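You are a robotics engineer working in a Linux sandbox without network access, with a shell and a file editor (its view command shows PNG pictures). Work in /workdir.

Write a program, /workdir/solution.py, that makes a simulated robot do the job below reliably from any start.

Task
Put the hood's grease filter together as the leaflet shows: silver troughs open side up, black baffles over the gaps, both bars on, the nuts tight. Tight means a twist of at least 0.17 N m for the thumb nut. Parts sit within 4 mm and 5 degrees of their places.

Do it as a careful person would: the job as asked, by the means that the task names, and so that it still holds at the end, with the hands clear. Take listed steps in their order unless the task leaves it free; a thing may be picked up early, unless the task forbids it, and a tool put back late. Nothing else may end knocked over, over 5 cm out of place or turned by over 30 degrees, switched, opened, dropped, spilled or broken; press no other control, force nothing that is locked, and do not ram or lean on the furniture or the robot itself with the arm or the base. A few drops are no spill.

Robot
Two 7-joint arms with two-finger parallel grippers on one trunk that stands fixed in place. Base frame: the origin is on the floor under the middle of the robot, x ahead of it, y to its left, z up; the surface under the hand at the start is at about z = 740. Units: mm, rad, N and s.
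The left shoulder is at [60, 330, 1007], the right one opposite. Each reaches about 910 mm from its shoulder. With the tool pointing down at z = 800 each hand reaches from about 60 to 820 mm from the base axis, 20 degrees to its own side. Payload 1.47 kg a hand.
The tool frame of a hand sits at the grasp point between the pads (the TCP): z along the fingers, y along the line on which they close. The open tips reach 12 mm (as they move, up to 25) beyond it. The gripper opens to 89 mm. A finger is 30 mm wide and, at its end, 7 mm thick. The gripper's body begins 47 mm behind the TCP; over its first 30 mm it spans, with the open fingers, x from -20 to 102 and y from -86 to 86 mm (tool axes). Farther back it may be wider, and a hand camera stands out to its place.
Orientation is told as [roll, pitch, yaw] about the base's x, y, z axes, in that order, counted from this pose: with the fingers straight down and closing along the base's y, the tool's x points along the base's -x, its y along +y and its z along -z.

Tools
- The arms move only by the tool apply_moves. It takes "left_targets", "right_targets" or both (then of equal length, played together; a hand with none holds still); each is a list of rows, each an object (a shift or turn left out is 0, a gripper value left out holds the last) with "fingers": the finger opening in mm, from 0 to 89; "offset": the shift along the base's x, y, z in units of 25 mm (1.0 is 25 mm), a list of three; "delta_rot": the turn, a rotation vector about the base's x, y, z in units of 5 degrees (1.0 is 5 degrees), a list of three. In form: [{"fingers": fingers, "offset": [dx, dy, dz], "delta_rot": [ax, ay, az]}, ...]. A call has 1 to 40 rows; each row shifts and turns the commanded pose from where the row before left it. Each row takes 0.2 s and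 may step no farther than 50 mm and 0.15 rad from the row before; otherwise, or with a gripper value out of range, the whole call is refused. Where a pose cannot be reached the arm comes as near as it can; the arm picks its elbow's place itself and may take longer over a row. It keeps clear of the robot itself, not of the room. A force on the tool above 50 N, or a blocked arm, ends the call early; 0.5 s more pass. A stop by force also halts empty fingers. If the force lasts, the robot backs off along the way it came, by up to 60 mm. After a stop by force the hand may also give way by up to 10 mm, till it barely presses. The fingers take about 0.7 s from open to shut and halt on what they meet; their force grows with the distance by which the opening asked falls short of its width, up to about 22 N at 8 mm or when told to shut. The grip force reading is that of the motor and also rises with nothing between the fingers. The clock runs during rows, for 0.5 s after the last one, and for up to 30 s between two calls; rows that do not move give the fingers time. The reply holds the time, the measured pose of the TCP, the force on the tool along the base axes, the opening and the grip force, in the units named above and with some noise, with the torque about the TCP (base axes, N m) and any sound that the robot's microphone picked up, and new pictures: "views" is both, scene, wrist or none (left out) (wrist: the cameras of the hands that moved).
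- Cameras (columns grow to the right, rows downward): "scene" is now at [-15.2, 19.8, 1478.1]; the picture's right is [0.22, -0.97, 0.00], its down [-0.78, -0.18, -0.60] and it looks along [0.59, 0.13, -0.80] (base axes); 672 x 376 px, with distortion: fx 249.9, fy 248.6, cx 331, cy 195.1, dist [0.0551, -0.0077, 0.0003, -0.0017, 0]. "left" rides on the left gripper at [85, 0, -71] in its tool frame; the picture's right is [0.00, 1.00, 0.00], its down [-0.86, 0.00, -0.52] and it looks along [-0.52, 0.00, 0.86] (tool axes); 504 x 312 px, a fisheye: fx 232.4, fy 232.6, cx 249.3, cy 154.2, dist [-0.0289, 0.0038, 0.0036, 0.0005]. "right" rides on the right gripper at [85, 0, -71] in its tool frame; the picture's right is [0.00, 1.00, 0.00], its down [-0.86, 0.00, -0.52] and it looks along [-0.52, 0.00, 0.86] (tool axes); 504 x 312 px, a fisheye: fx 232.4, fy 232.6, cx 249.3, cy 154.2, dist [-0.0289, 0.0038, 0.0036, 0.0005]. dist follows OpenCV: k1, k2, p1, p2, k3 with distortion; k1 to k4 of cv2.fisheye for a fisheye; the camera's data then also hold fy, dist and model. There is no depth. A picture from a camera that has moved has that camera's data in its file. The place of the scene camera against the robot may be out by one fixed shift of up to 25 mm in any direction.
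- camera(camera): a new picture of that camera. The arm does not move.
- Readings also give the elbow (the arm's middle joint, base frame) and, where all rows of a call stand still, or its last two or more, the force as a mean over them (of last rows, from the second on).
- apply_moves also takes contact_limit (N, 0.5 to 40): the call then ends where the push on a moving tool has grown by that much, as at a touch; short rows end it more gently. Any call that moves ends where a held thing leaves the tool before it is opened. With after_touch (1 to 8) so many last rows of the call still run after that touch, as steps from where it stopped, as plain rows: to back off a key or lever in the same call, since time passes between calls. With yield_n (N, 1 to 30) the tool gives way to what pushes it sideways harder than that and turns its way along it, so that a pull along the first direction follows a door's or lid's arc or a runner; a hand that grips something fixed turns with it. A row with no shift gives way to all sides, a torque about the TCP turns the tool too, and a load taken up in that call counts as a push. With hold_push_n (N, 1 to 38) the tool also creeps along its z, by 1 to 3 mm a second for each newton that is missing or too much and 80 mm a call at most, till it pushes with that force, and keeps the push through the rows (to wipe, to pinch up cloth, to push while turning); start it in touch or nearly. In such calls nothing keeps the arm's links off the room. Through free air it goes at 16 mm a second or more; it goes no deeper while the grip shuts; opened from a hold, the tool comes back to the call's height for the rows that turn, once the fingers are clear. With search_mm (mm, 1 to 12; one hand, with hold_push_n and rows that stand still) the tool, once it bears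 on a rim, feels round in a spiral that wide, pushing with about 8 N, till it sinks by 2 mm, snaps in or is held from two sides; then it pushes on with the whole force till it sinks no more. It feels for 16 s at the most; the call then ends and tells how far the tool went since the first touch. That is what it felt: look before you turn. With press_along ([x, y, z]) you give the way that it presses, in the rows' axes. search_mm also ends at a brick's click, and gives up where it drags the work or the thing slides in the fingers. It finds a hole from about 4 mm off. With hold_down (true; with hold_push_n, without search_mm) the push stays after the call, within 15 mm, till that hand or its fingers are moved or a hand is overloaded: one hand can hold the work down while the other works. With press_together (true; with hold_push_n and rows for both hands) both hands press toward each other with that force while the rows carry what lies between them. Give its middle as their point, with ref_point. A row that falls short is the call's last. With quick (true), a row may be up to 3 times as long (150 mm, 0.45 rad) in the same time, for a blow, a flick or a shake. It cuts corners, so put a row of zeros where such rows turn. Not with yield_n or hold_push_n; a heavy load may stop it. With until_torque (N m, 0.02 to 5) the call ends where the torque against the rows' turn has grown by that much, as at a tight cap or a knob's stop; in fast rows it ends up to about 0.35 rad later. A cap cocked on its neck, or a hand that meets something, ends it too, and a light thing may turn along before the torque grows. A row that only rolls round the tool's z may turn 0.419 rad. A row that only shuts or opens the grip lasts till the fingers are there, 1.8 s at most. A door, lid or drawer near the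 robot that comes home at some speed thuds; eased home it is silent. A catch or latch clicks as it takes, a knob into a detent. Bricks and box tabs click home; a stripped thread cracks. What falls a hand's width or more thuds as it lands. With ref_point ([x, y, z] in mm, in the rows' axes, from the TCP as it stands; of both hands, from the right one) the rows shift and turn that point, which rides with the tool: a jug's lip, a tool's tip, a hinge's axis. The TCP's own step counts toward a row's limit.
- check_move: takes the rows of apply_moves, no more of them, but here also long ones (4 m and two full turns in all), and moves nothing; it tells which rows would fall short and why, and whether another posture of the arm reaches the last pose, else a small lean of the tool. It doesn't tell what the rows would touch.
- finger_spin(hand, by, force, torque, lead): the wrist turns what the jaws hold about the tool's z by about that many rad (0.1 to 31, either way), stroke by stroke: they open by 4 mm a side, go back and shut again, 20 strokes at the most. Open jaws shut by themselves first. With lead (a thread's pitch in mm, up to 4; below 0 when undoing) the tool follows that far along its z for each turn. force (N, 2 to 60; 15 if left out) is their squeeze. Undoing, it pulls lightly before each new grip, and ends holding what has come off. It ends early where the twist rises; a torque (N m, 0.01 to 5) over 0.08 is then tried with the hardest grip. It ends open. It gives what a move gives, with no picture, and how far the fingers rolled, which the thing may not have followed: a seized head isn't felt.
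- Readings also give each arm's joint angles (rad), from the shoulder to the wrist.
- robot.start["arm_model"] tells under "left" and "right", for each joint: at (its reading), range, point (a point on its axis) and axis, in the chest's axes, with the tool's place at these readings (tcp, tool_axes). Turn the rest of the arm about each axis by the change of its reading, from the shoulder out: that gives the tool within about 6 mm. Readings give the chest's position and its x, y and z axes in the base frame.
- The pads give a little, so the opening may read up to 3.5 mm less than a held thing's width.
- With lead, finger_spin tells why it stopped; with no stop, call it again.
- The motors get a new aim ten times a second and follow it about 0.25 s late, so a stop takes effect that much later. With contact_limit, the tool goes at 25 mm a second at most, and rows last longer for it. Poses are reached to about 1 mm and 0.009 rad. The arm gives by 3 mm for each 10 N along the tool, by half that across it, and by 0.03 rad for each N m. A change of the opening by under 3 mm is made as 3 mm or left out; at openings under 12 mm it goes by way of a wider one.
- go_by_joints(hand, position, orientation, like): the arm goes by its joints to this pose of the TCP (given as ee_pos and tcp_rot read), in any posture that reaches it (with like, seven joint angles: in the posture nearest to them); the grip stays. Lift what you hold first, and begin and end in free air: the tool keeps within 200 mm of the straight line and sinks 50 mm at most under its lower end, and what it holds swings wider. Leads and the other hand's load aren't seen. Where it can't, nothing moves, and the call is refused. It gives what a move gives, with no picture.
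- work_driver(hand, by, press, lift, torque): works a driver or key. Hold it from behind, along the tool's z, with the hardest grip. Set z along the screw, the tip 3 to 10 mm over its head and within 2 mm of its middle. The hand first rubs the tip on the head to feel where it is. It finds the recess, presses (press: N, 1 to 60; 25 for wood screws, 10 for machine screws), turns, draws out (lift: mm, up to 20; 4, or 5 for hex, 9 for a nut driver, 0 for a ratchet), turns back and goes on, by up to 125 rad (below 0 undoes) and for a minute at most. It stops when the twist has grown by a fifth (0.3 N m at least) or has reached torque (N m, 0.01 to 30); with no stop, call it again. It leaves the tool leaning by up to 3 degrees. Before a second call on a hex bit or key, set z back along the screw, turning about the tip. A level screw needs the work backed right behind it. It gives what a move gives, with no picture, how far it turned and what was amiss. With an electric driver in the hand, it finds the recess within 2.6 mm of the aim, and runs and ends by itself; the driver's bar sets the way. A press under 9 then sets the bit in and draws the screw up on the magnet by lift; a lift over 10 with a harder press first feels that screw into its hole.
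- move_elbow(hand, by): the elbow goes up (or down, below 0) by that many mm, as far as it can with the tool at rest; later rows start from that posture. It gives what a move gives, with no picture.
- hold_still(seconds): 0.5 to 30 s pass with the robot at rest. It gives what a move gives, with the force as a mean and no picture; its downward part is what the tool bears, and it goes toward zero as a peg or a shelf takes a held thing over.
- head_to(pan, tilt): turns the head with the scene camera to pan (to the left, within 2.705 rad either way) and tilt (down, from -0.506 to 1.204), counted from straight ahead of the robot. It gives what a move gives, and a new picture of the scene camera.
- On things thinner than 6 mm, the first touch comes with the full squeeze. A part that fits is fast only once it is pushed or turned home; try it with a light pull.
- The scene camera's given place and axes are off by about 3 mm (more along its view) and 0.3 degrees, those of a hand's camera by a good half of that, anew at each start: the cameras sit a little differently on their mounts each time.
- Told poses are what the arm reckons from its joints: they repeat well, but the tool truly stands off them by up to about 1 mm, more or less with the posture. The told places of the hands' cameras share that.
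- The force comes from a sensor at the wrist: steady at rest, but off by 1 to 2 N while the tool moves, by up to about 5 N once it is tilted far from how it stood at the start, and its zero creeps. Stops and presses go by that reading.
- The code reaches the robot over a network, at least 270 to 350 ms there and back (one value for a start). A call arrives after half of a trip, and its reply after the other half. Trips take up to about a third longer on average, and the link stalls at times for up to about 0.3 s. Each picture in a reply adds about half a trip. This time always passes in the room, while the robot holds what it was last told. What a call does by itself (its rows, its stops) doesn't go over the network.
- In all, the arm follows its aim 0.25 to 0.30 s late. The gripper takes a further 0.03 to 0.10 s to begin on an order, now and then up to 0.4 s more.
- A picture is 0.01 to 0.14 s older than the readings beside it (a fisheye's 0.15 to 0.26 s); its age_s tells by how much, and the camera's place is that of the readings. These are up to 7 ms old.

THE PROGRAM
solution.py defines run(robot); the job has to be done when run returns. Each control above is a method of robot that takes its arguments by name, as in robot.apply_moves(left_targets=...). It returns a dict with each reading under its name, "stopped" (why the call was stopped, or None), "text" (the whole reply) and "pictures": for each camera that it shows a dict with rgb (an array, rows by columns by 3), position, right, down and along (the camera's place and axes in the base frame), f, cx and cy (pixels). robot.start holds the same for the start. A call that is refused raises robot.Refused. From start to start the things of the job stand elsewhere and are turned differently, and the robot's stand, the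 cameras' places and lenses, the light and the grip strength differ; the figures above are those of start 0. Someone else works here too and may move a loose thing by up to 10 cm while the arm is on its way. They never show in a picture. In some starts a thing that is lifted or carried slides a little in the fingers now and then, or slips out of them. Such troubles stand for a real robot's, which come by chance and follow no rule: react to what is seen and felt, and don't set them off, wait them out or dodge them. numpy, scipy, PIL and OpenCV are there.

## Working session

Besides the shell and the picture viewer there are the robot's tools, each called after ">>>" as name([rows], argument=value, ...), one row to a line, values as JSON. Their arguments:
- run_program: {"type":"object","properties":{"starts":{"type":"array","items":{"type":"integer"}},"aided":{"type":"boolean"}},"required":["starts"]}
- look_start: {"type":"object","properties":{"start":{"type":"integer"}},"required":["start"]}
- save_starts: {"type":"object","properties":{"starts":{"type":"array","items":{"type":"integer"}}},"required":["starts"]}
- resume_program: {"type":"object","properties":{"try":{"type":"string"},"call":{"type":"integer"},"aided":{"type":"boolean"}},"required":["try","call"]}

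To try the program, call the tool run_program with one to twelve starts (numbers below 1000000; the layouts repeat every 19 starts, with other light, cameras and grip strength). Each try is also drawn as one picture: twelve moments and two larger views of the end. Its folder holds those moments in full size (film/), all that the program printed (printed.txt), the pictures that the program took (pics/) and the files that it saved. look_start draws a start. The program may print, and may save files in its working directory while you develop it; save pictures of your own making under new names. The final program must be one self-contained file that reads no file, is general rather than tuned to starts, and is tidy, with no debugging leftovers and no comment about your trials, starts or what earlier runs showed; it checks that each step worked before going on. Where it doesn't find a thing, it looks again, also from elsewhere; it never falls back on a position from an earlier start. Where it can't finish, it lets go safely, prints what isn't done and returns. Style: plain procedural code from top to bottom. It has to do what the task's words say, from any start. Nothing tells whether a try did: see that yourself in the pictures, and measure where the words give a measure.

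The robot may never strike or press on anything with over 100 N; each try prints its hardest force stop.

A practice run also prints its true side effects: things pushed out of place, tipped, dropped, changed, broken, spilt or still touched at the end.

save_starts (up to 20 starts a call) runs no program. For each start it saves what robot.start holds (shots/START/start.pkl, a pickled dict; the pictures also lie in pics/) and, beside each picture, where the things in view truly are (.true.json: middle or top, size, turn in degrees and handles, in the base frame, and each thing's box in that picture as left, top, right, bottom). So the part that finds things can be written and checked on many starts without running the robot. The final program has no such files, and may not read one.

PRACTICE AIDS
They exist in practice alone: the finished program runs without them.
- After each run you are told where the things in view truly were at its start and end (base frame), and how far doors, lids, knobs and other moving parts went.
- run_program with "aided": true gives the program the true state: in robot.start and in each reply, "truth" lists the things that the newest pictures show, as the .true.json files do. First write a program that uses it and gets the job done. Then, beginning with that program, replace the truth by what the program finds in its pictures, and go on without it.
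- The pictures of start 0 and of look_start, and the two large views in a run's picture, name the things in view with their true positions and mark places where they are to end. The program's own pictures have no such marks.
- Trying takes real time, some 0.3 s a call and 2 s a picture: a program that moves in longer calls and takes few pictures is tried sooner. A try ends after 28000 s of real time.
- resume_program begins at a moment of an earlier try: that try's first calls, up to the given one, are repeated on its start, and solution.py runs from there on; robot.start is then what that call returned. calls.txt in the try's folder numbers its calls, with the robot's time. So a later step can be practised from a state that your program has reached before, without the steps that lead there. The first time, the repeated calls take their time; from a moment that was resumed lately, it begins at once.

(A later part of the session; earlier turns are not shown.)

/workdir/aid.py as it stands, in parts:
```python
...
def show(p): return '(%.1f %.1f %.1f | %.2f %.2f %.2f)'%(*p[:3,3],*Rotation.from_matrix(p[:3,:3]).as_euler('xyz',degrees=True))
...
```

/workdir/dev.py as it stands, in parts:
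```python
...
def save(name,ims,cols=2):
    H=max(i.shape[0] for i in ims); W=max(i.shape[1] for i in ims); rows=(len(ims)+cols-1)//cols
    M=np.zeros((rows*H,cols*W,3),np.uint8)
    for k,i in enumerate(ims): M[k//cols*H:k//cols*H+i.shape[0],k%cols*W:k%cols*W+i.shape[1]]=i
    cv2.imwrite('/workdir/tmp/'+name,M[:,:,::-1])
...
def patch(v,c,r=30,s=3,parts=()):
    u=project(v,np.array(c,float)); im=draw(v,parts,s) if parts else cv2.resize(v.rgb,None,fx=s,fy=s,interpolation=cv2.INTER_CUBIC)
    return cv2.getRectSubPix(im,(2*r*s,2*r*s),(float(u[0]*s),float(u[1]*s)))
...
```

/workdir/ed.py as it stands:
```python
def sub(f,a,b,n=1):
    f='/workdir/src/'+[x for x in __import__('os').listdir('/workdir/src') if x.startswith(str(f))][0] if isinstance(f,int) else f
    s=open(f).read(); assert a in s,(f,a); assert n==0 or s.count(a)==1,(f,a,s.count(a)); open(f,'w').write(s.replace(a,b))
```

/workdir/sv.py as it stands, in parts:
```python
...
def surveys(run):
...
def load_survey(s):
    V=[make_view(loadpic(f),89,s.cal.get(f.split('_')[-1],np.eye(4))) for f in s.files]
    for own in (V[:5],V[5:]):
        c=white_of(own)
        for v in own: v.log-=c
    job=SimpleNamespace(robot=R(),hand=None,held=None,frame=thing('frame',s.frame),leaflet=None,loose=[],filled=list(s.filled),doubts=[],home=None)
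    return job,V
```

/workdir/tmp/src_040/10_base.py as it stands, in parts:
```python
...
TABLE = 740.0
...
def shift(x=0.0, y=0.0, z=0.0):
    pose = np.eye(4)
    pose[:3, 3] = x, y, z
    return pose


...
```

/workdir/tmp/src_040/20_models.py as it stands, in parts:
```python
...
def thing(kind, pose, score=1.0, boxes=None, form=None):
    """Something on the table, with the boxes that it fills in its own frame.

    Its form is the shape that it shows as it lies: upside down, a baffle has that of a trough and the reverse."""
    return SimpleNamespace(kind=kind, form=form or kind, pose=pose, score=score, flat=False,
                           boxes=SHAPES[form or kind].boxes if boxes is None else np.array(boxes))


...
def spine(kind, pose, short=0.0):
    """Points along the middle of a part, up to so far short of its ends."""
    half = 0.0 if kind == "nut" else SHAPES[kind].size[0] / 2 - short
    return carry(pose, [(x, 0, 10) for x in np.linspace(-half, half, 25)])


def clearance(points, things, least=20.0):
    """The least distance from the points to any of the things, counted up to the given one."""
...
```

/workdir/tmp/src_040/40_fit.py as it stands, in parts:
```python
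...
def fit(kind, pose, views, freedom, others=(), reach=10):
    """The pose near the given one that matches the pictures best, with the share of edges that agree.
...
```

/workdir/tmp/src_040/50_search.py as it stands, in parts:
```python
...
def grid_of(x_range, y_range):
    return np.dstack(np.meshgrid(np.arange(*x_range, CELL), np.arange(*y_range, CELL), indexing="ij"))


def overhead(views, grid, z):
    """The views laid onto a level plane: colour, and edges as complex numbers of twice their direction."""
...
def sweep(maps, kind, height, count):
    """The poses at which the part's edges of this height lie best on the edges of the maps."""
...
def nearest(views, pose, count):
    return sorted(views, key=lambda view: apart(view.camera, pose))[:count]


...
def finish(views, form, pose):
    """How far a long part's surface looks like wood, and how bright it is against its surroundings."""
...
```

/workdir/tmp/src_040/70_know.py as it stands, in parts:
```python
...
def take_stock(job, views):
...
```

```bash
cd /workdir; cat src/90_job.py; cat sv.py dbg.py
```

```text
# ---------------------------------------------------------------- fitting the parts

def place_for(hand, frame, kind, number):
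    """The pose of a place in the frame, turned to suit the wrist."""
    place = frame @ PLACES[kind][number]
    return shift(*place[:3, 3]) @ turn(z=90 * SIDE[hand]) if kind == "nut" else facing(hand, place)


def effort(hand, frame, kind, number):
    return stretch(hand, place_for(hand, frame, kind, number) @ inverse(usual_hold(kind)))


def places_served(job, hand, kind):
    """The empty places that this hand reaches, those hardest for the other hand first."""
    numbers = [number for number in empty_places(job, kind) if effort(hand, job.frame.pose, kind, number) <= EASY_REACH]
    return sorted(numbers, key=lambda number: -effort(OTHER[hand], job.frame.pose, kind, number))


def refit_hold(job, views):
    """Measure how the part sits in the fingers, and return it as it hangs in the last view."""
    held = job.held
    riding = [copy(view) for view in views]
    for view in riding:
        view.camera = inverse(view.tool) @ view.camera
        if held.kind == "bar":
            view.faint = 0.05  # its black handle lies in the hand's shadow, where grain looks like faint edges
    if held.kind == "nut":
        hold, score = fit("nut", held.hold, riding, (1.5, 0.15, 0.5, 0.2, 0.5, 0))
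    else:
        hold, score = locate(held.kind, held.hold, riding, (3, 0.15, 1.5, 0.15, 0.4, 0.1), (), 12)
    dbg('   hold', show(hold @ FINGERS_DOWN), '%.2f' % score)  #DBG
    slid = abs(hold[0, 3] - HANDLING[held.kind].along)
    if not holding(job) or score < 0.5 or slid > (2.5 if held.kind == "nut" else 20):
        raise Setback(f"the {held.kind} has shifted in the fingers")
    held.hold = hold
    return [thing(held.kind, view.tool @ hold) for view in views]


def height_over(job, place):
    return (tool_pose(job, job.hand) @ job.held.hold - place)[2, 3]


def lay_in(job, hand, number):
    """Lower the held trough, baffle or bar into its place."""
    held, how = job.held, HANDLING[job.held.kind]
    for along, yaw in ((0, 0), (0, 0), (0, 0.4), (0, -0.4), (1.5, 0), (-1.5, 0)):
        hover = shift(z=how.hover) @ place_for(hand, job.frame.pose, held.kind, number) @ inverse(held.hold)
        inward = np.sign((inverse(hover) @ job.frame.pose)[1, 3])
        travel(job, hand, hover @ (shift(30, 45 * inward, -45) if held.kind == "bar" else shift(15, 0, -20)))
        view = look(job, hand)
        frame = refit_frame(job, [view], 1.5, refit_hold(job, [view]))
        place = place_for(hand, frame, held.kind, number)
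        aim(job, hand, held.hold, shift(z=how.hover) @ place @ shift(along) @ turn(z=yaw))
        feel(job, hand, -(how.hover + 4) * UP, 3, step=3)
        dbg('   laid %.1f' % height_over(job, place), info(job, hand)[:90])  #DBG
        for _ in range(2):
            if holding(job) and 3.5 <= height_over(job, place) < how.hover:
                stir(job, hand)
                dbg('   stir %.1f' % height_over(job, place), info(job, hand)[:90])  #DBG
        if holding(job) and height_over(job, place) < 3.5:
            release(job, how.width + 6)
            job.filled.append((held.kind, number))
            check_seat(job, held.kind, number, look_from(job, hand, [hover @ shift(10, 20 * inward, -45)], place, 89))
            return
    raise Setback(f"the {held.kind} does not go into its place")


def likeliest_point(taps):
    """Where the nut most likely drops onto its stud: it dips the deeper, the nearer to that point it is tapped."""
    grid = np.dstack(np.mgrid[-5:5.1:0.2, -5:5.1:0.2])
    belief = (1 + ((grid / (2, 1.4)) ** 2).sum(2)) ** -3
    stud_top = max(tap.height for tap in taps)
    for tap in taps:
        felt = 1.6 if tap.wedged else stud_top - tap.height
        dip = 3 * np.exp(-((grid - tap.point) ** 2).sum(2) / 0.8)
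        spread = 0.3 + 0.25 * dip
        belief *= np.exp(-((felt - dip) / spread) ** 2 / 2) / spread + 0.05
    return grid.reshape(-1, 2)[cv2.GaussianBlur(belief, (0, 0), 2).argmax()]


def find_thread(job, hand, number):
    """Tap the held nut on its stud, first off the middle to feel the stud's height, until it sinks on freely."""
    held = job.held
    place = place_for(hand, job.frame.pose, "nut", number)
    tools = [place @ turn(z=SIDE[hand] * yaw) @ shift(z=35) @ inverse(held.hold) for yaw in (150, -30)]
    views = look_from(job, hand, tools, place)
    frame = refit_frame(job, views, 1.5, refit_hold(job, views)[:1])
    hover = shift(z=HANDLING["nut"].hover) @ place_for(hand, frame, "nut", number)
    taps = []
    for _ in range(24):
        point = likeliest_point(taps) if taps else np.array([0, 3.0])
        aim(job, hand, held.hold, hover @ shift(*point))
        at_rest = job.reading[hand + "_wrist_force"][2]
        touched = feel(job, hand, -10 * UP, 2, step=1.5)
        height = (tool_pose(job, hand) @ held.hold)[2, 3]
        dbg('   tap', np.round(point, 1), '%.1f' % height, touched, job.reading[hand + '_wrist_force'], at_rest)  #DBG
        sunk_by = max((tap.height for tap in taps), default=TABLE + STUD - 0.2) - height
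        if not (touched and holding(job)) or sunk_by > 4:
            break
        wedged = job.reading[hand + "_wrist_force"][2] < at_rest - 1.8
        if sunk_by > 2.3 and (not wedged or sum(tap.wedged for tap in taps) >= 4):
            return
        lift(job, hand, hover[2, 3] - height)
        taps.append(SimpleNamespace(point=point, height=height, wedged=wedged))
    raise Setback("the nut does not find its stud")


def tighten(job, hand, number):
    """Spin the nut that is between the fingers down its stud until it is tight."""
    job.held, reason = None, ""
    for torque in (0.25, 0.25, 0.25, 0.23, 0.21, 0.19):
        job.reading = job.robot.finger_spin(hand=hand, by=31, force=15, torque=torque, lead=1.0)
        dbg('   spin', info(job, hand))  #DBG
        reason = job.reading["stopped"] or ""
        if reason:
            break
    release(job, 38)
    unwind(job, hand)
    if "torque asked for" not in reason:
        raise Setback("the nut does not get tight")
    job.filled.append(("nut", number))
    place = place_for(hand, job.frame.pose, "nut", number)
    tools = [place @ turn(z=SIDE[hand] * yaw) @ shift(z=75) @ FINGERS_DOWN for yaw in (90, -30)]
    views = look_from(job, hand, tools, place, 89)
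    refit_frame(job, views, 3)
    check_seat(job, "nut", number, views)


def deliver(job):
    """Fit the held part, or set it down turned over, for a better grip or for the other hand."""
    if job.held.form != job.held.kind:
        turn_over(job)
    hand, held = job.hand, job.held
    numbers = places_served(job, hand, held.kind)
    if not (numbers and held.grip.exact):
        set_down(job, hand if numbers else OTHER[hand])
        return
    held.hold = shift(*held.hold[:3, 3]) @ FINGERS_DOWN
    if held.kind == "nut":
        find_thread(job, hand, numbers[0])
        tighten(job, hand, numbers[0])
    else:
        lay_in(job, hand, numbers[0])


def hand_for(job, part):
    """The hand that can both take the part and fit it, or else the one nearest to it."""
    costs = {}
    for hand in SIDE:
        distance = apart(shoulder(hand), part.pose)
        can_fit = distance < 690 and bool(places_served(job, hand, part.kind))
        costs[hand] = distance - 60 * (hand == job.hand and distance < 640) - 1000 * can_fit
    return min(costs, key=costs.get)


def found_in_place(job, hand, part):
    """If the part already lies in a place or is on a stud, finish it there and tell so."""
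    for number in places_served(job, hand, part.kind) if part.form == part.kind else ():
        place = place_for(hand, job.frame.pose, part.kind, number)
        above = (part.pose - place)[2, 3]
        if part.kind == "nut" and apart(part.pose, place) < 4 and above < 8:
            approach(job, hand, part, shift(z=max(above, 0)) @ place @ inverse(usual_hold("nut")), 38)
            forget(job, part)
            tighten(job, hand, number)
            return True
        if apart(part.pose, place) < 3.5 and above < 2.5 and abs(part.pose[:3, 0] @ place[:3, 0]) > 0.9995:
            forget(job, part)
            job.filled.append((part.kind, number))
            return True
    return False


def handle_one(job, kind):
    """Fit one part of this kind, or move one to where it can be gripped for fitting."""
    parts = sorted((part for part in job.loose if part.kind == kind),
                   key=lambda part: apart(shoulder(hand_for(job, part)), part.pose) + 300 * doubts_about(job, part)
                   - 400 * overlap(part, job.frame) + 1000 * (not places_served(job, hand_for(job, part), kind)))
    if not parts:
        raise Setback(f"no loose {kind} is in sight")
    for part in parts:
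        hand = hand_for(job, part)
        examine(job, hand, part)
        if found_in_place(job, hand, part):
            return
        grip = plan_grip(job, hand, part)
        if grip:
            take(job, hand, part, grip)
            deliver(job)
            return
        if kind in ("trough", "baffle") and apart(shoulder(hand), part.pose) > 700 and rake(job, hand, part):
            return
    crowding = [other for other in job.loose if other.kind != kind and any(overlap(part, other, 25) for part in parts)]
    if any(move_aside(job, other) for other in crowding):
        return
    if not any(drag_clear(job, hand_for(job, part), part) for part in parts):
        raise Setback(f"no {kind} can be gripped where it lies")


def move_aside(job, part, keep_free=()):
    """Put a part down somewhere else; tell whether it could be gripped."""
    hand = min(SIDE, key=lambda hand: apart(shoulder(hand), part.pose))
    examine(job, hand, part)
    grip = plan_grip(job, hand, part)
    if grip:
        take(job, hand, part, grip)
        set_down(job, hand, keep_free)
    return bool(grip)


# ---------------------------------------------------------------- the frame

def all_in_reach(job, frame, spare=0.0):
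    return all(min(effort(hand, frame, kind, number) for hand in SIDE) <= EASY_REACH - spare
               for kind in PLACES for number in empty_places(job, kind))


def slide_frame(job, way):
    """Slide the frame by its near side: drawn in a firm grip, but pushed in a loose one so that it cannot dig in."""
    look_at_frame(job, 3)
    hand, start = job.hand, job.frame.pose
    grip = plan_grip(job, hand, job.frame)
    if not grip:
        raise Setback("the frame cannot be gripped")
    close_on(job, hand, job.frame, grip)
    if way[0] > 0:
        set_fingers(job, hand, grip.width + 4)
    before = tool_pose(job, hand)
    feel(job, hand, way, 15)
    dbg('   slid', way, info(job, hand))  #DBG
    gone = (tool_pose(job, hand) - before)[:3, 3] * (1, 1, 0)
    job.frame.pose = shift(*gone) @ start
    release(job, grip.wide)
    look_at_frame(job, 5)


def bring_frame_near(job):
    """Draw the frame toward the robot if some of its places are out of reach."""
    frame, edges = job.frame.pose, SHAPES["frame"].edges
    if all_in_reach(job, frame):
        return
    outline = carry(frame, edges[edges[:, 2] == 0, :3] + 5 * UP)
    options = []
    for angle in np.radians((0, 3, -3, 6, -6, 10, -10, 16, -16, 25, -25)):
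        heading = np.array([-np.cos(angle), np.sin(angle), 0])
        distance = next((d for d in range(10, 220, 5) if all_in_reach(job, shift(*d * heading) @ frame, 8)), None)
        if distance:
            swept = np.vstack([outline + d * heading for d in np.linspace(4, distance, 12)])
            in_way = [part for part in job.loose if clearance(swept, [part]) < min(3, 0.7 * clearance(outline, [part]))]
            cost = distance + 100 * len(in_way) - 30 * min(clearance(swept, job.boards), 6)
            options.append((cost, distance * heading, in_way))
    if not options:
        raise Setback("the frame is out of reach")
    _, way, in_way = min(options, key=lambda option: option[0])
    for part in in_way:
        if not move_aside(job, part, [thing("frame", shift(*share * way) @ frame) for share in (0.5, 1)]):
            raise Setback(f"a {part.kind} is in the frame's way and cannot be gripped")
    if job.home is None:
        job.home = frame
    slide_frame(job, way)
    if not all_in_reach(job, job.frame.pose):
        raise Setback("the frame did not come within reach")


# ---------------------------------------------------------------- the whole job

def assemble(job):
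    """Carry on from wherever the work stands."""
    calibrate_cameras(job)
    for kind, places in PLACES.items():
        for _ in range(4 * len(places)):
            if empty_places(job, kind):
                bring_frame_near(job)
                handle_one(job, kind)
        if empty_places(job, kind):
            raise Setback(f"a {kind} is still missing from the frame")
        unchecked = [number for number in range(len(places)) if (kind, number) not in job.checked]
        views = look_at_frame(job, 2) if unchecked else []
        for number in unchecked:
            job.checked.add((kind, number))
            check_seat(job, kind, number, views)
    if job.home is not None and apart(job.home, job.frame.pose) > 20:
        slide_frame(job, (job.home - job.frame.pose)[:3, 3])


def run(robot):
    job = SimpleNamespace(robot=robot, reading=robot.start, hand=None, held=None, frame=None, home=None, leaflet=None,
                          boards=[], bare=None, loose=[], filled=[], doubts=[], calibrated=set(), checked=set(),
                          mount_error={hand: np.eye(4) for hand in SIDE}, white={hand: 0.0 for hand in SIDE})
    dbg_start(job)  #DBG
    for attempt in range(24):
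        try:
            let_go(job)
            if job.frame is None:
                go_home(job, "left")
                go_home(job, "right")
            survey(job, attempt)
            assemble(job)
            break
        except (Setback, robot.Refused) as trouble:
            print(f"Setback: {trouble}")
            dbg_setback(job, attempt)  #DBG
    for _ in range(3):
        try:
            let_go(job)
            if job.hand:
                park(job, job.hand)
            break
        except (Setback, robot.Refused) as trouble:
            print(f"Setback: {trouble}")
    missing = [f"{len(empty_places(job, kind))} x {kind}" for kind in PLACES if empty_places(job, kind)]
    print("Not fitted: " + ", ".join(missing) if missing else "The filter is assembled and its nuts are tight.")
# replay of surveys from logged runs
exec(open('/workdir/ds.py').read()); OFFLINE=1; exec(open('/workdir/dbg.py').read())
def surveys(run):
    L=open('/workdir/runs/%s/log.txt'%run).read().split('\n'); pm=picmap(run); calls=sorted(pm); out=[]; filled=[]; frame=None; cal={}
    for l in L:
        w=l.split()
        if len(w)<4: continue
        if w[2]=='cal': cal[w[3]]=P6(l[l.index('('):l.index(')')])
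        if w[2]=='seat' and (w[3],int(w[4])) not in filled: filled.append((w[3],int(w[4])))
        if w[2]=='stock':
            out.append(SimpleNamespace(run=run,n=int(w[0]),files=[pm[k] for k in calls if k<=int(w[0])][-10:],filled=list(filled),frame=P6(l[l.index('('):l.index(')')]),cal=dict(cal)))
    return out
class R:
    def check_move(s,**k): return {'every row is in reach':1}
def load_survey(s):
    V=[make_view(loadpic(f),89,s.cal.get(f.split('_')[-1],np.eye(4))) for f in s.files]
    for own in (V[:5],V[5:]):
        c=white_of(own)
        for v in own: v.log-=c
    job=SimpleNamespace(robot=R(),hand=None,held=None,frame=thing('frame',s.frame),leaflet=None,loose=[],filled=list(s.filled),doubts=[],home=None)
    return job,V
LOG=open('log.txt','w',buffering=1) if not globals().get('OFFLINE') else None
JLOG=open('joints.txt','w',buffering=1) if LOG else None
JOB=[]
def dbg(*a):
    s=' '.join(str(x) for x in a)
    if LOG: LOG.write('%4d %5.0f %s\n'%(JOB[0].robot.n,JOB[0].reading['time'],s))
    else: print(s)
def err(job,kind,pose):
    T=[t for t in getattr(job,'seen_truth',[]) if KIND.get(t['name'])==kind]
    if not T: return ''
    c=carry(pose,(0,0,{'frame':19,'trough':8,'baffle':7,'bar':11,'nut':7.5}[kind]))
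    t=min(T,key=lambda t:np.linalg.norm(c-t['centre']))
    return 'err%s t%d'%((c-t['centre']).round(1),t['tilt'])
def dbg_stock(job,frames):
    dbg('stock frame',show(job.frame.pose),'%.2f'%job.frame.score,['%.2f'%f.score for f in frames[:3]],'leaflet',job.leaflet.pose[:2,3].round(),'%.2f'%job.leaflet.score,len(job.boards))
    for k in PLACES: dbg('   ',k,' '.join('(%d,%d,%d|%.2f)'%(*p.pose[:3,3],p.score) for p in job.loose if p.kind==k))
class Counted:
    def __init__(s,r): s.r=r; s.n=0; s.start=r.start; s.Refused=r.Refused
    def __getattr__(s,k):
        def f(**kw):
            s.n+=1; r=getattr(s.r,k)(**kw)
            if JLOG and k not in ('check_move','camera'):
                for h in SIDE:
                    if h+'_targets' in kw or kw.get('hand')==h: JLOG.write('%4d %s %s %s %s %s %s\n'%(s.n,k[:5],h,r[h+'_ee_pos'],r[h+'_tcp_rot'],r[h+'_joint angles'],r[h+'_elbow']))
            return r
        return f
def dbg_start(job):
    JOB.append(job); job.robot=job.robot if isinstance(job.robot,Counted) else Counted(job.robot)
def dbg_setback(job,attempt):
    import sys
    dbg('SETBACK',sys.exc_info()[1],'|',info(job,job.hand or 'left'))
    dbg('   truth',[(KIND[t['name']],t['centre'],t['yaw'],t['tilt']) for t in getattr(job,'seen_truth',[]) if t['name'] in KIND and job.hand and np.hypot(*(np.array(t['centre'])-job.reading[job.hand+'_ee_pos'])[:2])<90])
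    if attempt>=MAXSET: raise SystemExit
MAXSET=6

def dbg_state(job):
    if LOG:
        d={k:v for k,v in vars(job).items() if k not in ('robot','reading','bare')}
        d['bare']=np.packbits(job.bare.mask) if job.bare else None
        pickle.dump(d,open('state_%04d.pkl'%job.robot.n,'wb'))
def dbg_load(job,path):
    d=pickle.load(open(path,'rb')); grid=grid_of((150,1000),(-680,760))
    d['bare']=SimpleNamespace(grid=grid,mask=np.unpackbits(d['bare'])[:grid[...,0].size].reshape(grid.shape[:2])>0)
    vars(job).update(d)
def fresh(robot,**kw):
    job = SimpleNamespace(robot=robot, reading=robot.start, hand=None, held=None, frame=None, home=None, leaflet=None,
                          boards=[], bare=None, loose=[], filled=[], doubts=[], calibrated=set(), checked=set(),
                          mount_error={hand: np.eye(4) for hand in SIDE}, white={hand: 0.0 for hand in SIDE})
    vars(job).update(kw); dbg_start(job); return job
DROP=0
RNG=np.random.default_rng(1)
def dbg_drop(job,hand,rows):
    # practice only: open the fingers on the way, to stand for a slip
    if DROP and job.held and hand==job.hand and job.held.kind in DROPKINDS and len(rows)>3 and getattr(job,'drops',0)<DROPMAX and RNG.random()<DROP:
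        job.drops=getattr(job,'drops',0)+1
        k=int(RNG.integers(1,len(rows)-1)); rows[k]['fingers']=float(job.held.grip.width+25)
        job.reading=job.robot.apply_moves(**{hand+'_targets':rows[:min(k+3,40)]}); dbg('DROPPED',job.held.kind,k,len(rows)); job.held=None
        raise Setback('dropped')
```

```bash
cd /workdir; cat ds.py dev.py aid.py exp20.py exp19.py; ls runs | tail -50; nproc
```

```text
exec(open('/workdir/dev.py').read())
def events(run,kind):
    """examine triples with flat true pose, and hold views"""
    L=open('/workdir/runs/%s/log.txt'%run).read().split('\n'); pm=picmap(run); calls=sorted(pm); E=[];H=[]
    for l in L:
        w=l.split()
        if len(w)>4 and w[2]=='examine' and w[4]==kind and 'err[' in l:
            n=int(w[0]); pose=P6(l[l.index('('):l.index(')')]); err=np.array([float(x) for x in re.findall(r'-?\d+\.?\d*',l[l.index('err[')+4:l.index(']')])]); t=int(w[-1][1:])
            if np.abs(err).max()>8: continue
            c=carry(pose,(0,0,{'trough':8,'baffle':7,'bar':11,'nut':7.5}[kind]))-err
            E.append(SimpleNamespace(run=run,n=n,calls=[k for k in calls if k<=n][-3:],pose=pose,centre=c,tilt=t,score=float(w[-1-len(l[l.index('err['):].split())])))
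        if len(w)>4 and w[2]=='examine': last=w[4]
        if len(w)>4 and w[2]=='hold' and last==kind: H.append(SimpleNamespace(run=run,n=int(w[0]),hold=P6(l[l.index('('):l.index(')')])@FINGERS_DOWN))
    return E,H
import glob,json,pickle,os,sys
for _f in sorted(glob.glob('/workdir/src/*.py')): exec(compile(open(_f).read(),_f,'exec'))
def loadpic(path):
    p=json.load(open(path+'.json')); p['rgb']=cv2.imread(path+'.png')[:,:,::-1].copy(); return p
def save(name,ims,cols=2):
    H=max(i.shape[0] for i in ims); W=max(i.shape[1] for i in ims); rows=(len(ims)+cols-1)//cols
    M=np.zeros((rows*H,cols*W,3),np.uint8)
    for k,i in enumerate(ims): M[k//cols*H:k//cols*H+i.shape[0],k%cols*W:k%cols*W+i.shape[1]]=i
    cv2.imwrite('/workdir/tmp/'+name,M[:,:,::-1])
def draw(view,parts,s=2,mask=False,label=''):
    im=cv2.resize(view.rgb,None,fx=s,fy=s,interpolation=cv2.INTER_CUBIC)
    if mask:
        for c in cv2.findContours(cv2.resize(view.open,None,fx=s,fy=s),cv2.RETR_LIST,cv2.CHAIN_APPROX_NONE)[0]: cv2.drawContours(im,[c],0,(0,255,255),1)
    col={'frame':(0,255,0),'trough':(0,200,255),'baffle':(255,0,255),'bar':(255,255,0),'nut':(255,0,0)}
    for k,pose in parts:
        e=edges_from(k,(inverse(pose)@view.camera)[:3,3]); uv=project(view,carry(pose,e[:,:3]))
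        for u in uv[in_sight(view,uv)]:
            x,y=int((u[0]+.5)*s),int((u[1]+.5)*s); im[y:y+1+(s>=2),x:x+1+(s>=2)]=col.get(k,(255,255,255))
    cv2.putText(im,label,(3,14),0,0.45,(0,255,0),1)
    return im
DATA={int(p.split('start')[1].split('/')[0]):p for p in sorted(glob.glob('/workdir/runs/*/data.pkl'))}
def data(n): return pickle.load(open(DATA[n],'rb'))
def views_of(L): return [make_view(p,w,np.eye(4)) for h,p,w,t in L]
exec(open('/workdir/aid.py').read())
def put(im,txt):
    im=im.copy(); cv2.putText(im,str(txt),(3,14),0,0.45,(0,255,0),1); return im
def match(parts,pose,kinds,tol=6):
    for p in parts:
        if p.kind in kinds and apart(p.pose,pose)<tol and (p.kind=='nut' or abs((yaw_of(p.pose)-yaw_of(pose)+90)%180-90)<3): return p
def balanced(D):
    V=views_of(D['survey']); W=[]
    for h in (0,1):
        px=np.vstack([v.log[v.open>0][::20] for v in V[5*h:5*h+5]]); px=px[px[:,0]>np.median(px[:,0])]; u=px[:,0]-px[:,1]
        g=px[u<np.percentile(u,50)]; w=np.median(g-g[:,1:2],0); W.append(w)
        for v in V[5*h:5*h+5]: v.log=v.log-w
    return V,W
def patch(v,c,r=30,s=3,parts=()):
    u=project(v,np.array(c,float)); im=draw(v,parts,s) if parts else cv2.resize(v.rgb,None,fx=s,fy=s,interpolation=cv2.INTER_CUBIC)
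    return cv2.getRectSubPix(im,(2*r*s,2*r*s),(float(u[0]*s),float(u[1]*s)))
import re
def P6(s):
    v=[float(x) for x in re.findall(r'-?\d+\.?\d*',s)]; p=shift(*v[:3]); p[:3,:3]=Rotation.from_euler('xyz',v[3:6],degrees=True).as_matrix(); return p
def mounts(run):
    return {l.split()[3]:P6(l[l.index('('):l.index(')')]) for l in open('/workdir/runs/%s/log.txt'%run) if ' cal ' in l}
def rv(run,n,w):
    f=glob.glob('/workdir/runs/%s/pics/%03d_*.png'%(run,n))[0][:-4]; return make_view(loadpic(f),w,mounts(run)[f.split('_')[-1]])
def picmap(run):
    calls=[int(l.split()[0]) for l in open('/workdir/runs/%s/calls.txt'%run) if l.split()[3]=='camera']
    files=sorted((f[:-4] for f in glob.glob('/workdir/runs/%s/pics/*.png'%run) if '/000_' not in f),key=lambda f:int(f.split('/')[-1].split('_')[0]))
    return dict(zip(calls,files))
def rv(run,n,w):
    f=picmap(run)[n]; return make_view(loadpic(f),w,mounts(run).get(f.split('_')[-1],np.eye(4)))
import pickle
KIND={'filter frame':'frame','silver trough':'trough','black baffle':'baffle','clamp bar':'bar','thumb nut':'nut'}
def truth_parts(T):
    out=[]
    for t in T:
        if t['name'] not in KIND: continue
        k=KIND[t['name']]; c=t['centre']
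        out.append(SimpleNamespace(kind=k,tilt=t['tilt'],pose=shift(c[0],c[1],c[2]-t['size'][2]/2)@turn(z=t['yaw']+(90 if k in('trough','baffle') else 0))))
    return out
def newjob(robot):
    return SimpleNamespace(robot=robot,reading=robot.start,mount_error={'left':np.eye(4),'right':np.eye(4)})
def show(p): return '(%.1f %.1f %.1f | %.2f %.2f %.2f)'%(*p[:3,3],*Rotation.from_matrix(p[:3,:3]).as_euler('xyz',degrees=True))
def info(job,h):
    r=job.reading; return '%s F%s T%s w%.1f %s'%(r[h+'_ee_pos'],r[h+'_wrist_force'],r[h+'_ft_torque'],r[h+'_gripper_width'],' | '.join(l for l in r['text'].split('\n') if not l.startswith(('left','right','time','chest','head'))))
real_run=run
def run(robot):
    global DROP,DROPKINDS,DROPMAX,RNG,MAXSET
    seed=int(abs(robot.start['pictures']['left']['rgb'].astype(int).sum()))
    RNG=np.random.default_rng(seed); DROP=0.16; DROPMAX=5; DROPKINDS=('trough','baffle','bar','nut'); MAXSET=16
    real_run(robot)
real_run=run
def run(robot):
    global LEAN,WIDTH
    job=fresh(robot)
    go_home(job,'left'); go_home(job,'right'); survey(job,0); calibrate_cameras(job)
    done=[]; pick=int(robot.start['left_ee_pos'][0])%2
    for kind,LEAN,WIDTH in ((('trough',45,16),('baffle',90,31),('trough',90,30)) if pick else (('trough',45,16),('baffle',45,14))):
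        try:
            part=min((p for p in job.loose if p.kind==kind and p.pose[2,3]>743 and not any(p is q for q in done)),key=lambda p:p.pose[0,3])
            done.append(part)
            hand=min(SIDE,key=lambda h:apart(shoulder(h),part.pose))
            examine(job,hand,part); grip=plan_grip(job,hand,part)
            if not grip: continue
            take(job,hand,part,grip)
            turn_over(job)
            if LEAN==45: job.held.form='sidelong'
            set_down(job,job.hand); dbg('FLIPPED',kind,LEAN,show(job.loose[-1].pose))
        except (Setback,robot.Refused,ValueError) as e:
            print(kind,LEAN,e); dbg_setback(job,0); let_go(job)
    park(job,job.hand); del LEAN,WIDTH
    counted=job.robot; counted.start=job.reading; JOB.clear(); real_run(counted)
029_start111
029_start112
029_start113
030_start1003
030_start108
030_start109
030_start114
030_start115
030_start116
030_start117
030_start118
030_start2011
030_start3023
030_start4049
030_start5077
031_start114
032_start114
033_start103
034_start105
035_start190
035_start192
035_start193
035_start194
035_start198
035_start199
035_start201
035_start203
035_start204
035_start207
035_start209
035_start212
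036_start198
037_start198
037_start204
038_start198
038_start204
038_start301
038_start305
039_start301
039_start305
039_start311
039_start314
040_start400
040_start401
040_start402
040_start403
040_start404
040_start405
040_start406
040_start407
2
```

```bash
cd /workdir; cat t6.py t35.py t36.py rep.py ends.py; grep -n -A5 "stock\|SETBACK\|DROPPED" runs/040_start404/log.txt | tail -90
```

```text
# survey margins: true vs false candidates
exec(open('/workdir/t2.py').read().split("if __name__")[0])
def dbg_stock(job,frames): print("   ",["%.2f"%f.score for f in frames], job.leaflet.pose[:2,3].round(), job.frame.pose[:2,3].round())
_po=pick_out
def pick_out(job,found): job.found=found; _po(job,found)
for n in [int(a) for a in sys.argv[1:]] or DATA:
    job,V,D=mk(n); take_stock(job,V); parts=truth_parts(D['truth'])
    out=[]
    for k in ('trough','baffle','bar','nut'):
        T=[p.score for p in job.loose if p.kind==k and match(parts,p.pose,[k],9)]
        F=[p for p in job.found if p.kind==k and not any(same_thing(p,o) for o in job.loose if match(parts,o.pose,[o.kind],9))]
        f=max(F,key=lambda p:p.score,default=None)
        out.append('%s %d min %.2f false %s'%(k,len(T),min(T,default=0),f and '%.2f(%d,%d,%d)'%(f.score,*f.pose[:3,3])))
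    print(n,' | '.join(out),flush=True)
exec(open('t29.py').read().split("if __name__")[0])
ims=[]
for run,n in (('039_start311',206),('039_start311',306),('039_start311',349),('039_start314',269)):
    l=[l for l in open('runs/%s/log.txt'%run) if l.split()[0]==str(n) and 'examine' in l][0]; p=P6(l[l.index('('):l.index(')')])
    ims+=[draw(v,[('baffle',p)] if k==1 else [],1,label='%s %d'%(run,n)) for k,v in enumerate(views_at(run,n))]
save('a.png',ims,3)
exec(open('sv.py').read())
s=surveys('040_start404')[-1]; job,V=load_survey(s); c=(695,240,760)
ims=[patch(v,c,70,3) for v in nearest(V,shift(*c),3)]
pm=picmap('040_start401'); ks=sorted(pm)[-5:]
save('a.png',ims+[put(loadpic(pm[k])['rgb'],k) for k in ks[:2]+ks[-1:]],3)
import sys,glob,re
# short report of runs with a given prefix
for d in sorted(glob.glob('/workdir/runs/%s_*'%sys.argv[1]),key=lambda d:int(d.split('start')[1])):
    try: L=open(d+'/log.txt').read().split('\n')
    except Exception: print(d,'no log'); continue
    P=open(d+'/printed.txt').read().strip().split('\n')
    n=lambda k:sum(k in l for l in L)
    print(d.split('/')[-1],L[-2][:10],'exam',n(' examine '),'down',n(' down ('),'laid',n(' laid '),'stir',n(' stir '),'seat',n(' seat '),'taps',n(' tap '),'|',P[-1][:100])
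    for i,l in enumerate(L):
        if 'SETBACK' in l: print('    ',l.split('|')[0][:130])
import re,sys,numpy as np
P={'silver trough':[(x,0,752) for x in(-96,-48,0,48,96)],'black baffle':[(x,0,757) for x in(-72,-24,24,72)],'clamp bar':[(0,y,775) for y in(-85,85)],'thumb nut':[(a*123.5,b*85,777) for a in(1,-1) for b in(1,-1)]}
for l in open(sys.argv[1]):
    s,t=l.split('|'); it=[(n.strip(),np.array(eval(p)),float(a)) for n,p,a in re.findall(r'([a-z ]+) middle (\[.*?\]), turned (\S+) degrees',t)]
    _,c,a=it[0]; R=np.array([[np.cos(np.radians(a)),np.sin(np.radians(a))],[-np.sin(np.radians(a)),np.cos(np.radians(a))]])
    out={}
    for n,p,b in it[1:]:
        q=np.r_[R@(p-c)[:2],p[2]]; d=np.linalg.norm(np.array(P[n])-q,axis=1); k=d.argmin()
        ang=0 if 'nut' in n else abs((b-a+90)%180-90)
        out.setdefault(n,[]).append((k,d[k],ang))
    print(s,'  '.join('%s %d/%d %.1fmm %.0fdeg'%(n.split()[1],len({k for k,_,_ in v}),len(P[n]),max(d for _,d,_ in v),max(x for _,_,x in v)) for n,v in out.items()))
139: 400   742 stock frame (574.2 85.4 740.0 | -0.00 0.00 89.90) 1.36 ['1.36', '0.91', '0.82'] leaflet [800. 117.] 0.91 3
140- 400   742     trough (574,113,757|0.58)
141- 400   742     baffle (550,-171,747|1.13) (611,-174,750|1.10) (730,-182,749|1.09) (670,-178,750|0.99)
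142- 400   742     bar (608,-313,747|1.01) (620,504,747|0.92)
143- 400   742     nut (446,-72,744|0.84) (494,-188,762|0.83) (460,-140,744|0.82) (516,-96,753|0.71)
144- 408   762    forms ['trough 0.65 743', 'baffle 0.66 753', 'sidelong 0.70 731']
--
146: 408   762 SETBACK the trough is not where it was seen | [605.8, 78.8, 833.2] F[-0.1, 0.1, 0.2] T[-0.05, -0.03, 0.03] w88.9 
147- 408   762    truth []
148: 431   802 stock frame (573.9 86.0 740.0 | 0.00 -0.00 89.79) 1.33 ['1.33', '0.90', '0.81'] leaflet [800. 117.] 0.91 3
149- 431   802     trough (574,67,763|0.56)
150- 431   802     baffle (670,-178,749|1.12) (730,-182,749|1.11) (612,-175,746|1.09) (552,-172,745|1.08)
151- 431   802     bar (608,-313,748|1.03) (620,504,747|0.89)
152- 431   802     nut (508,-98,753|0.90) (462,-142,753|0.83) (490,-198,753|0.81) (446,-72,744|0.67)
153- 439   825    forms ['trough 0.63 750', 'baffle 0.61 753', 'sidelong 0.77 740']
--
155: 439   825 SETBACK the trough is not where it was seen | [603.7, 31.9, 837.8] F[-0.3, 0.3, -0.1] T[-0.07, -0.05, 0.03] w88.5 
156- 439   825    truth []
157: 462   865 stock frame (574.0 85.7 740.0 | -0.00 0.00 89.74) 1.36 ['1.36', '0.92', '0.91'] leaflet [800. 117.] 0.91 3
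158- 462   865     trough (584,242,739|0.39)
159- 462   865     baffle (730,-181,749|1.10) (670,-177,750|1.09) (552,-171,750|1.05) (611,-173,750|1.02)
160- 462   865     bar (608,-313,749|1.03) (620,504,747|0.92)
161- 462   865     nut (510,-96,753|0.90) (458,-142,744|0.89) (448,-72,753|0.81) (490,-206,744|0.67)
162- 470   887    forms ['trough 0.49 745', 'baffle 0.49 741', 'sidelong 0.43 738']
--
164: 470   887 SETBACK the trough is not where it was seen | [613.3, 207.0, 823.9] F[0.0, -0.1, -0.4] T[-0.02, -0.04, 0.03] w88.9 
165- 470   887    truth []
166: 493   925 stock frame (574.2 85.3 740.0 | -0.00 0.00 89.87) 1.36 ['1.36', '0.92', '0.82'] leaflet [800. 117.] 0.91 3
167- 493   925     trough (576,162,765|0.66)
168- 493   925     baffle (550,-171,747|1.14) (611,-174,749|1.11) (730,-182,748|1.10) (670,-178,749|1.01)
169- 493   925     bar (608,-313,748|1.01) (619,504,747|0.93)
170- 493   925     nut (494,-188,762|0.87) (448,-72,753|0.85) (460,-140,744|0.78) (516,-96,753|0.68)
171- 501   947    forms ['trough 0.70 756', 'baffle 0.66 759', 'sidelong 0.78 738']
--
174: 504   955 SETBACK the trough is no longer where it was | [580.4, 157.0, 854.4] F[-0.1, 0.1, 0.0] T[-0.03, -0.04, 0.04] w0.0 
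175- 504   955    truth []
176: 527   992 stock frame (574.1 85.7 740.0 | -0.00 0.00 89.70) 1.34 ['1.34', '0.91', '0.90'] leaflet [800. 117.] 0.91 3
177- 527   992     trough (574,66,761|0.59)
178- 527   992     baffle (670,-178,749|1.11) (730,-182,748|1.10) (612,-175,746|1.05) (552,-172,745|1.03)
179- 527   992     bar (608,-313,749|0.97) (620,504,747|0.89)
180- 527   992     nut (510,-98,753|0.90) (464,-142,753|0.83) (490,-198,753|0.75) (448,-72,753|0.70)
181- 535  1013    forms ['trough 0.61 750', 'baffle 0.61 754', 'sidelong 0.73 738']
--
187: 543  1032 SETBACK the fingers did not get hold of the trough | [595.7, 61.6, 777.3] F[0.3, 2.9, 0.1] T[-0.02, -0.03, 0.11] w21.7 
188- 543  1032    truth []
189: 567  1072 stock frame (574.3 85.2 740.0 | -0.00 0.00 89.64) 1.36 ['1.36', '0.92', '0.92'] leaflet [800. 117.] 0.91 3
190- 567  1072     trough (575,113,763|0.64)
191- 567  1072     baffle (731,-182,748|1.15) (670,-177,749|1.07) (611,-173,749|1.05) (551,-171,749|1.04)
192- 567  1072     bar (607,-313,749|1.02) (620,504,747|0.93)
193- 567  1072     nut (510,-96,753|0.90) (460,-144,744|0.86) (448,-72,753|0.82) (490,-198,753|0.74)
194- 575  1094    forms ['trough 0.64 749', 'baffle 0.61 762', 'sidelong 0.74 741']
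--
196: 575  1094 SETBACK the trough is not where it was seen | [605.9, 78.6, 839.3] F[-0.1, 0.2, -0.1] T[-0.06, -0.04, 0.03] w88.9 
197- 575  1094    truth []
198: 598  1138 stock frame (574.2 84.9 740.0 | -0.00 0.00 89.71) 1.37 ['1.37', '0.91', '0.76'] leaflet [800. 117.] 0.91 3
199- 598  1138     trough (576,161,765|0.69)
200- 598  1138     baffle (550,-171,747|1.09) (730,-182,749|1.07) (611,-174,749|1.07) (671,-178,749|1.00)
201- 598  1138     bar (608,-313,747|0.98) (620,504,747|0.93)
202- 598  1138     nut (460,-140,744|0.83) (446,-72,744|0.80) (496,-188,762|0.79) (516,-96,753|0.72)
203- 606  1158    forms ['trough 0.60 761', 'baffle 0.66 753', 'sidelong 0.77 737']
--
209: 613  1175 SETBACK the fingers did not get hold of the trough | [595.3, 158.2, 777.6] F[-0.1, -0.4, 0.1] T[-0.04, -0.05, 0.11] w21.7 
210- 613  1175    truth []
211: 637  1213 stock frame (574.2 85.9 740.0 | -0.00 0.00 89.72) 1.30 ['1.30', '0.90', '0.88'] leaflet [800. 117.] 0.91 3
212- 637  1213     trough (572,134,748|0.92)
213- 637  1213     baffle (671,-178,748|1.12) (731,-182,748|1.10) (612,-175,746|1.02) (552,-172,744|1.01)
214- 637  1213     bar (608,-313,748|0.98) (620,504,747|0.87)
215- 637  1213     nut (508,-98,744|0.90) (460,-146,744|0.81) (490,-198,753|0.78) (446,-72,744|0.69)
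216- 645  1235    forms ['trough 0.84 744', 'baffle 0.82 748', 'sidelong 0.49 737']
--
218: 645  1235 SETBACK the trough is not where it was seen | [602.4, 99.0, 824.3] F[-0.2, 0.2, -0.3] T[-0.06, -0.05, 0.05] w88.9 
219- 645  1235    truth []
220: 668  1273 stock frame (574.1 85.7 740.0 | -0.00 0.00 89.71) 1.32 ['1.32', '0.92', '0.91'] leaflet [800. 117.] 0.91 3
221- 668  1273     trough (574,86,752|0.92)
222- 668  1273     baffle (730,-181,748|1.14) (670,-177,749|1.08) (611,-173,749|1.05) (551,-170,749|1.05)
223- 668  1273     bar (608,-313,748|1.04) (620,504,747|0.93)
224- 668  1273     nut (510,-96,753|0.90) (458,-142,744|0.90) (446,-72,744|0.82) (482,-200,744|0.72)
225- 676  1294    forms ['trough 0.86 744', 'baffle 0.77 749', 'sidelong 0.58 747']
--
227: 676  1294 SETBACK the trough is not where it was seen | [605.8, 50.7, 827.6] F[0.0, 0.3, -0.5] T[-0.08, -0.04, 0.04] w88.9 
228- 676  1294    truth []
229: 699  1336 stock frame (574.4 85.1 740.0 | -0.00 0.00 89.73) 1.38 ['1.38', '0.92', '0.82'] leaflet [800. 117.] 0.91 3
230- 699  1336     trough (580,161,767|0.71)
231- 699  1336     baffle (551,-171,747|1.13) (731,-182,749|1.12) (611,-174,748|1.08) (671,-178,749|1.02)
232- 699  1336     bar (608,-313,748|1.02) (620,504,747|0.93)
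233- 699  1336     nut (494,-190,762|0.88) (462,-146,744|0.77) (450,-70,753|0.76) (516,-96,753|0.70)
234- 707  1357    forms ['trough 0.67 757', 'baffle 0.63 760', 'sidelong 0.78 738']
--
236: 707  1357 SETBACK the trough is not where it was seen | [611.4, 126.7, 842.7] F[0.5, 0.4, -0.4] T[-0.07, 0.02, 0.04] w88.9 
237- 707  1357    truth []
```

```bash
cd /workdir; cat > t37.py <<'E'
exec(open('sv.py').read())
s=surveys('040_start404')[-1]; job,V=load_survey(s); c=(695,240,760)
ims=[patch(v,c,90,2) for v in nearest(V,shift(*c),4)]
grid = grid_of((150, 1000), (-680, 760))
maps = [overhead(V, grid, TABLE + height) for height in (5, 14, 23, 32, 41)]
for m in maps[2:4]:
    ims.append(cv2.resize((np.clip(abs(m.edges),0,1)*255).astype(np.uint8)[190:370,370:550],None,fx=2,fy=2)[...,None].repeat(3,2))
save('a.png',ims,3)
import time
t=time.time()
for merit,pose in sweep(maps[3:],'sidelong',30,25): print('%.2f'%merit,show(pose))
print(time.time()-t)
E
python3 t37.py
```

```text
0.62 (578.0 152.0 742.0 | 0.00 0.00 0.00)
0.57 (580.0 86.0 742.0 | 0.00 0.00 0.00)
0.55 (574.0 58.0 742.0 | 0.00 0.00 0.00)
0.55 (696.0 236.0 751.0 | 0.00 0.00 124.00)
0.55 (578.0 170.0 742.0 | 0.00 0.00 0.00)
0.55 (586.0 114.0 751.0 | 0.00 0.00 0.00)
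0.54 (574.0 -38.0 742.0 | 0.00 0.00 0.00)
0.54 (582.0 74.0 742.0 | 0.00 0.00 0.00)
0.53 (574.0 42.0 742.0 | 0.00 0.00 0.00)
0.53 (578.0 134.0 742.0 | 0.00 0.00 0.00)
0.53 (702.0 -178.0 742.0 | 0.00 0.00 90.00)
0.52 (574.0 26.0 742.0 | 0.00 0.00 178.00)
0.52 (578.0 186.0 742.0 | 0.00 0.00 0.00)
0.52 (874.0 38.0 742.0 | 0.00 0.00 0.00)
0.51 (652.0 -174.0 751.0 | 0.00 0.00 86.00)
0.51 (598.0 -168.0 751.0 | 0.00 0.00 88.00)
0.51 (580.0 -164.0 742.0 | 0.00 0.00 86.00)
0.50 (864.0 38.0 751.0 | 0.00 0.00 0.00)
0.49 (886.0 24.0 742.0 | 0.00 0.00 0.00)
0.49 (576.0 196.0 742.0 | 0.00 0.00 2.00)
0.48 (574.0 210.0 742.0 | 0.00 0.00 0.00)
0.48 (668.0 -322.0 742.0 | 0.00 0.00 170.00)
0.48 (876.0 -6.0 751.0 | 0.00 0.00 174.00)
0.48 (548.0 -50.0 742.0 | 0.00 0.00 8.00)
0.47 (710.0 -618.0 742.0 | 0.00 0.00 88.00)
0.7848639488220215
```

View /workdir/tmp/a.png

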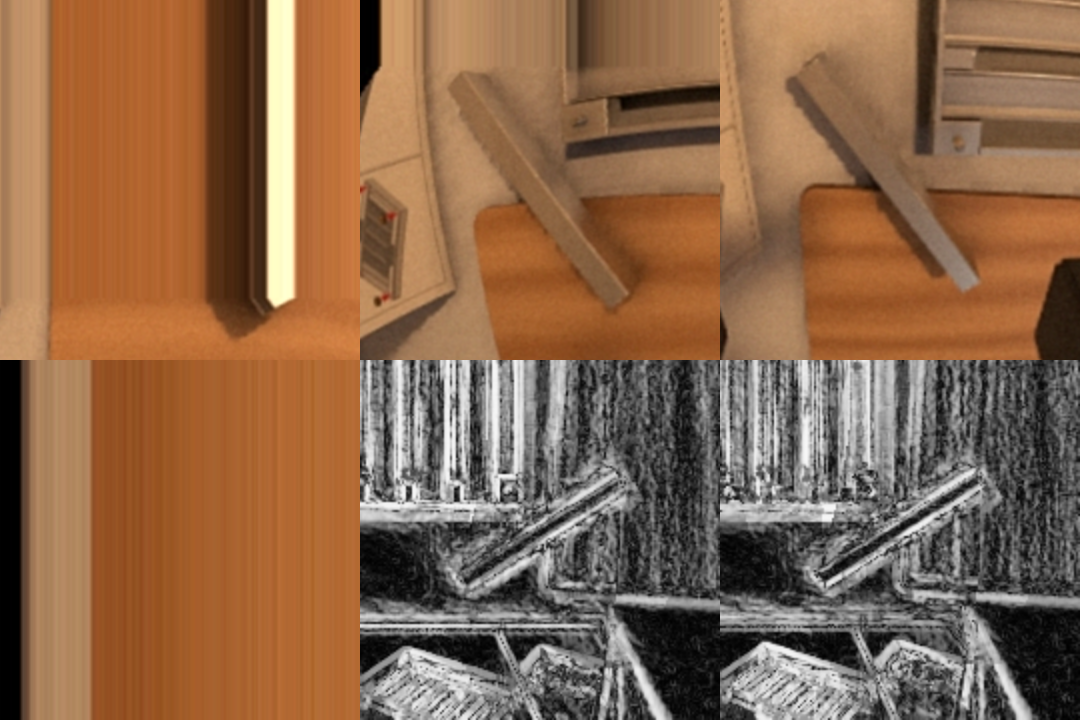

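```bash
cd /workdir; cat > tmp/e.py <<'E'
from ed import sub
sub(50,'''    for merit, pose in sweep(maps[:-1], "bar", 5, 12):
''','''    for merit, pose in sweep(maps[3:], "sidelong", 30, 40):
        near = nearest(views, pose, 4)
        pose, score = fit("sidelong", pose, near, (5, 2, 4, 2, 2, 1))
        wood, brightness = finish(near, "sidelong", pose)
        kind = "trough" if brightness > -0.72 else "baffle"
        found.append(thing(kind, pose, (score + merit - 0.75) * (wood < 0.1), form="sidelong"))
    for merit, pose in sweep(maps[:-1], "bar", 5, 12):
''')
sub(70,'''    return (part.kind != "nut" and clearance(spine(part.form, part.pose, 22), [job.frame]) == 0
''','''    short = 8 if part.form == "sidelong" else 22
    return (part.kind != "nut" and clearance(spine(part.form, part.pose, short), [job.frame]) == 0
''')
E
PYTHONPATH=. python3 tmp/e.py
cat > t38.py <<'E'
# replay surveys, keep the candidates
exec(open('sv.py').read())
import time
def dbg_stock(job,frames): pass
_po=pick_out
def pick_out(job,found): job.found=found; _po(job,found)
out={}
for run in sys.argv[2:]:
    for k,s in enumerate(surveys(run)):
        if run=='040_start404' and k>5: break
        job,V=load_survey(s)
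        try: take_stock(job,V)
        except Setback as e: print(run,s.n,e); continue
        out[run,s.n]=dict(found=job.found,frame=job.frame,filled=job.filled,boards=job.boards,leaflet=job.leaflet)
pickle.dump(out,open(sys.argv[1],'wb'))
E
for r in runs/039* runs/040* runs/035*; do echo -n "$(basename $r):$(grep -c stock $r/log.txt) "; done
export OMP_NUM_THREADS=1
(time python3 t38.py tmp/c1.pkl 040_start400 040_start401 040_start402 040_start403 ) > tmp/o1.txt 2>&1 &
(time python3 t38.py tmp/c2.pkl 040_start404 040_start405 040_start406 040_start407) > tmp/o2.txt 2>&1 &
wait; cat tmp/o1.txt tmp/o2.txt
```

```text
039_start301:2 039_start305:3 039_start311:4 039_start314:3 040_start400:6 040_start401:8 040_start402:3 040_start403:6 040_start404:17 040_start405:7 040_start406:4 040_start407:6 035_start190:2 035_start192:1 035_start193:1 035_start194:24 035_start198:24 035_start199:5 035_start201:3 035_start203:5 035_start204:24 035_start207:24 035_start209:1 035_start212:4 
real	4m31.035s
user	4m26.262s
sys	0m2.142s

real	4m30.770s
user	4m26.348s
sys	0m1.896s
```

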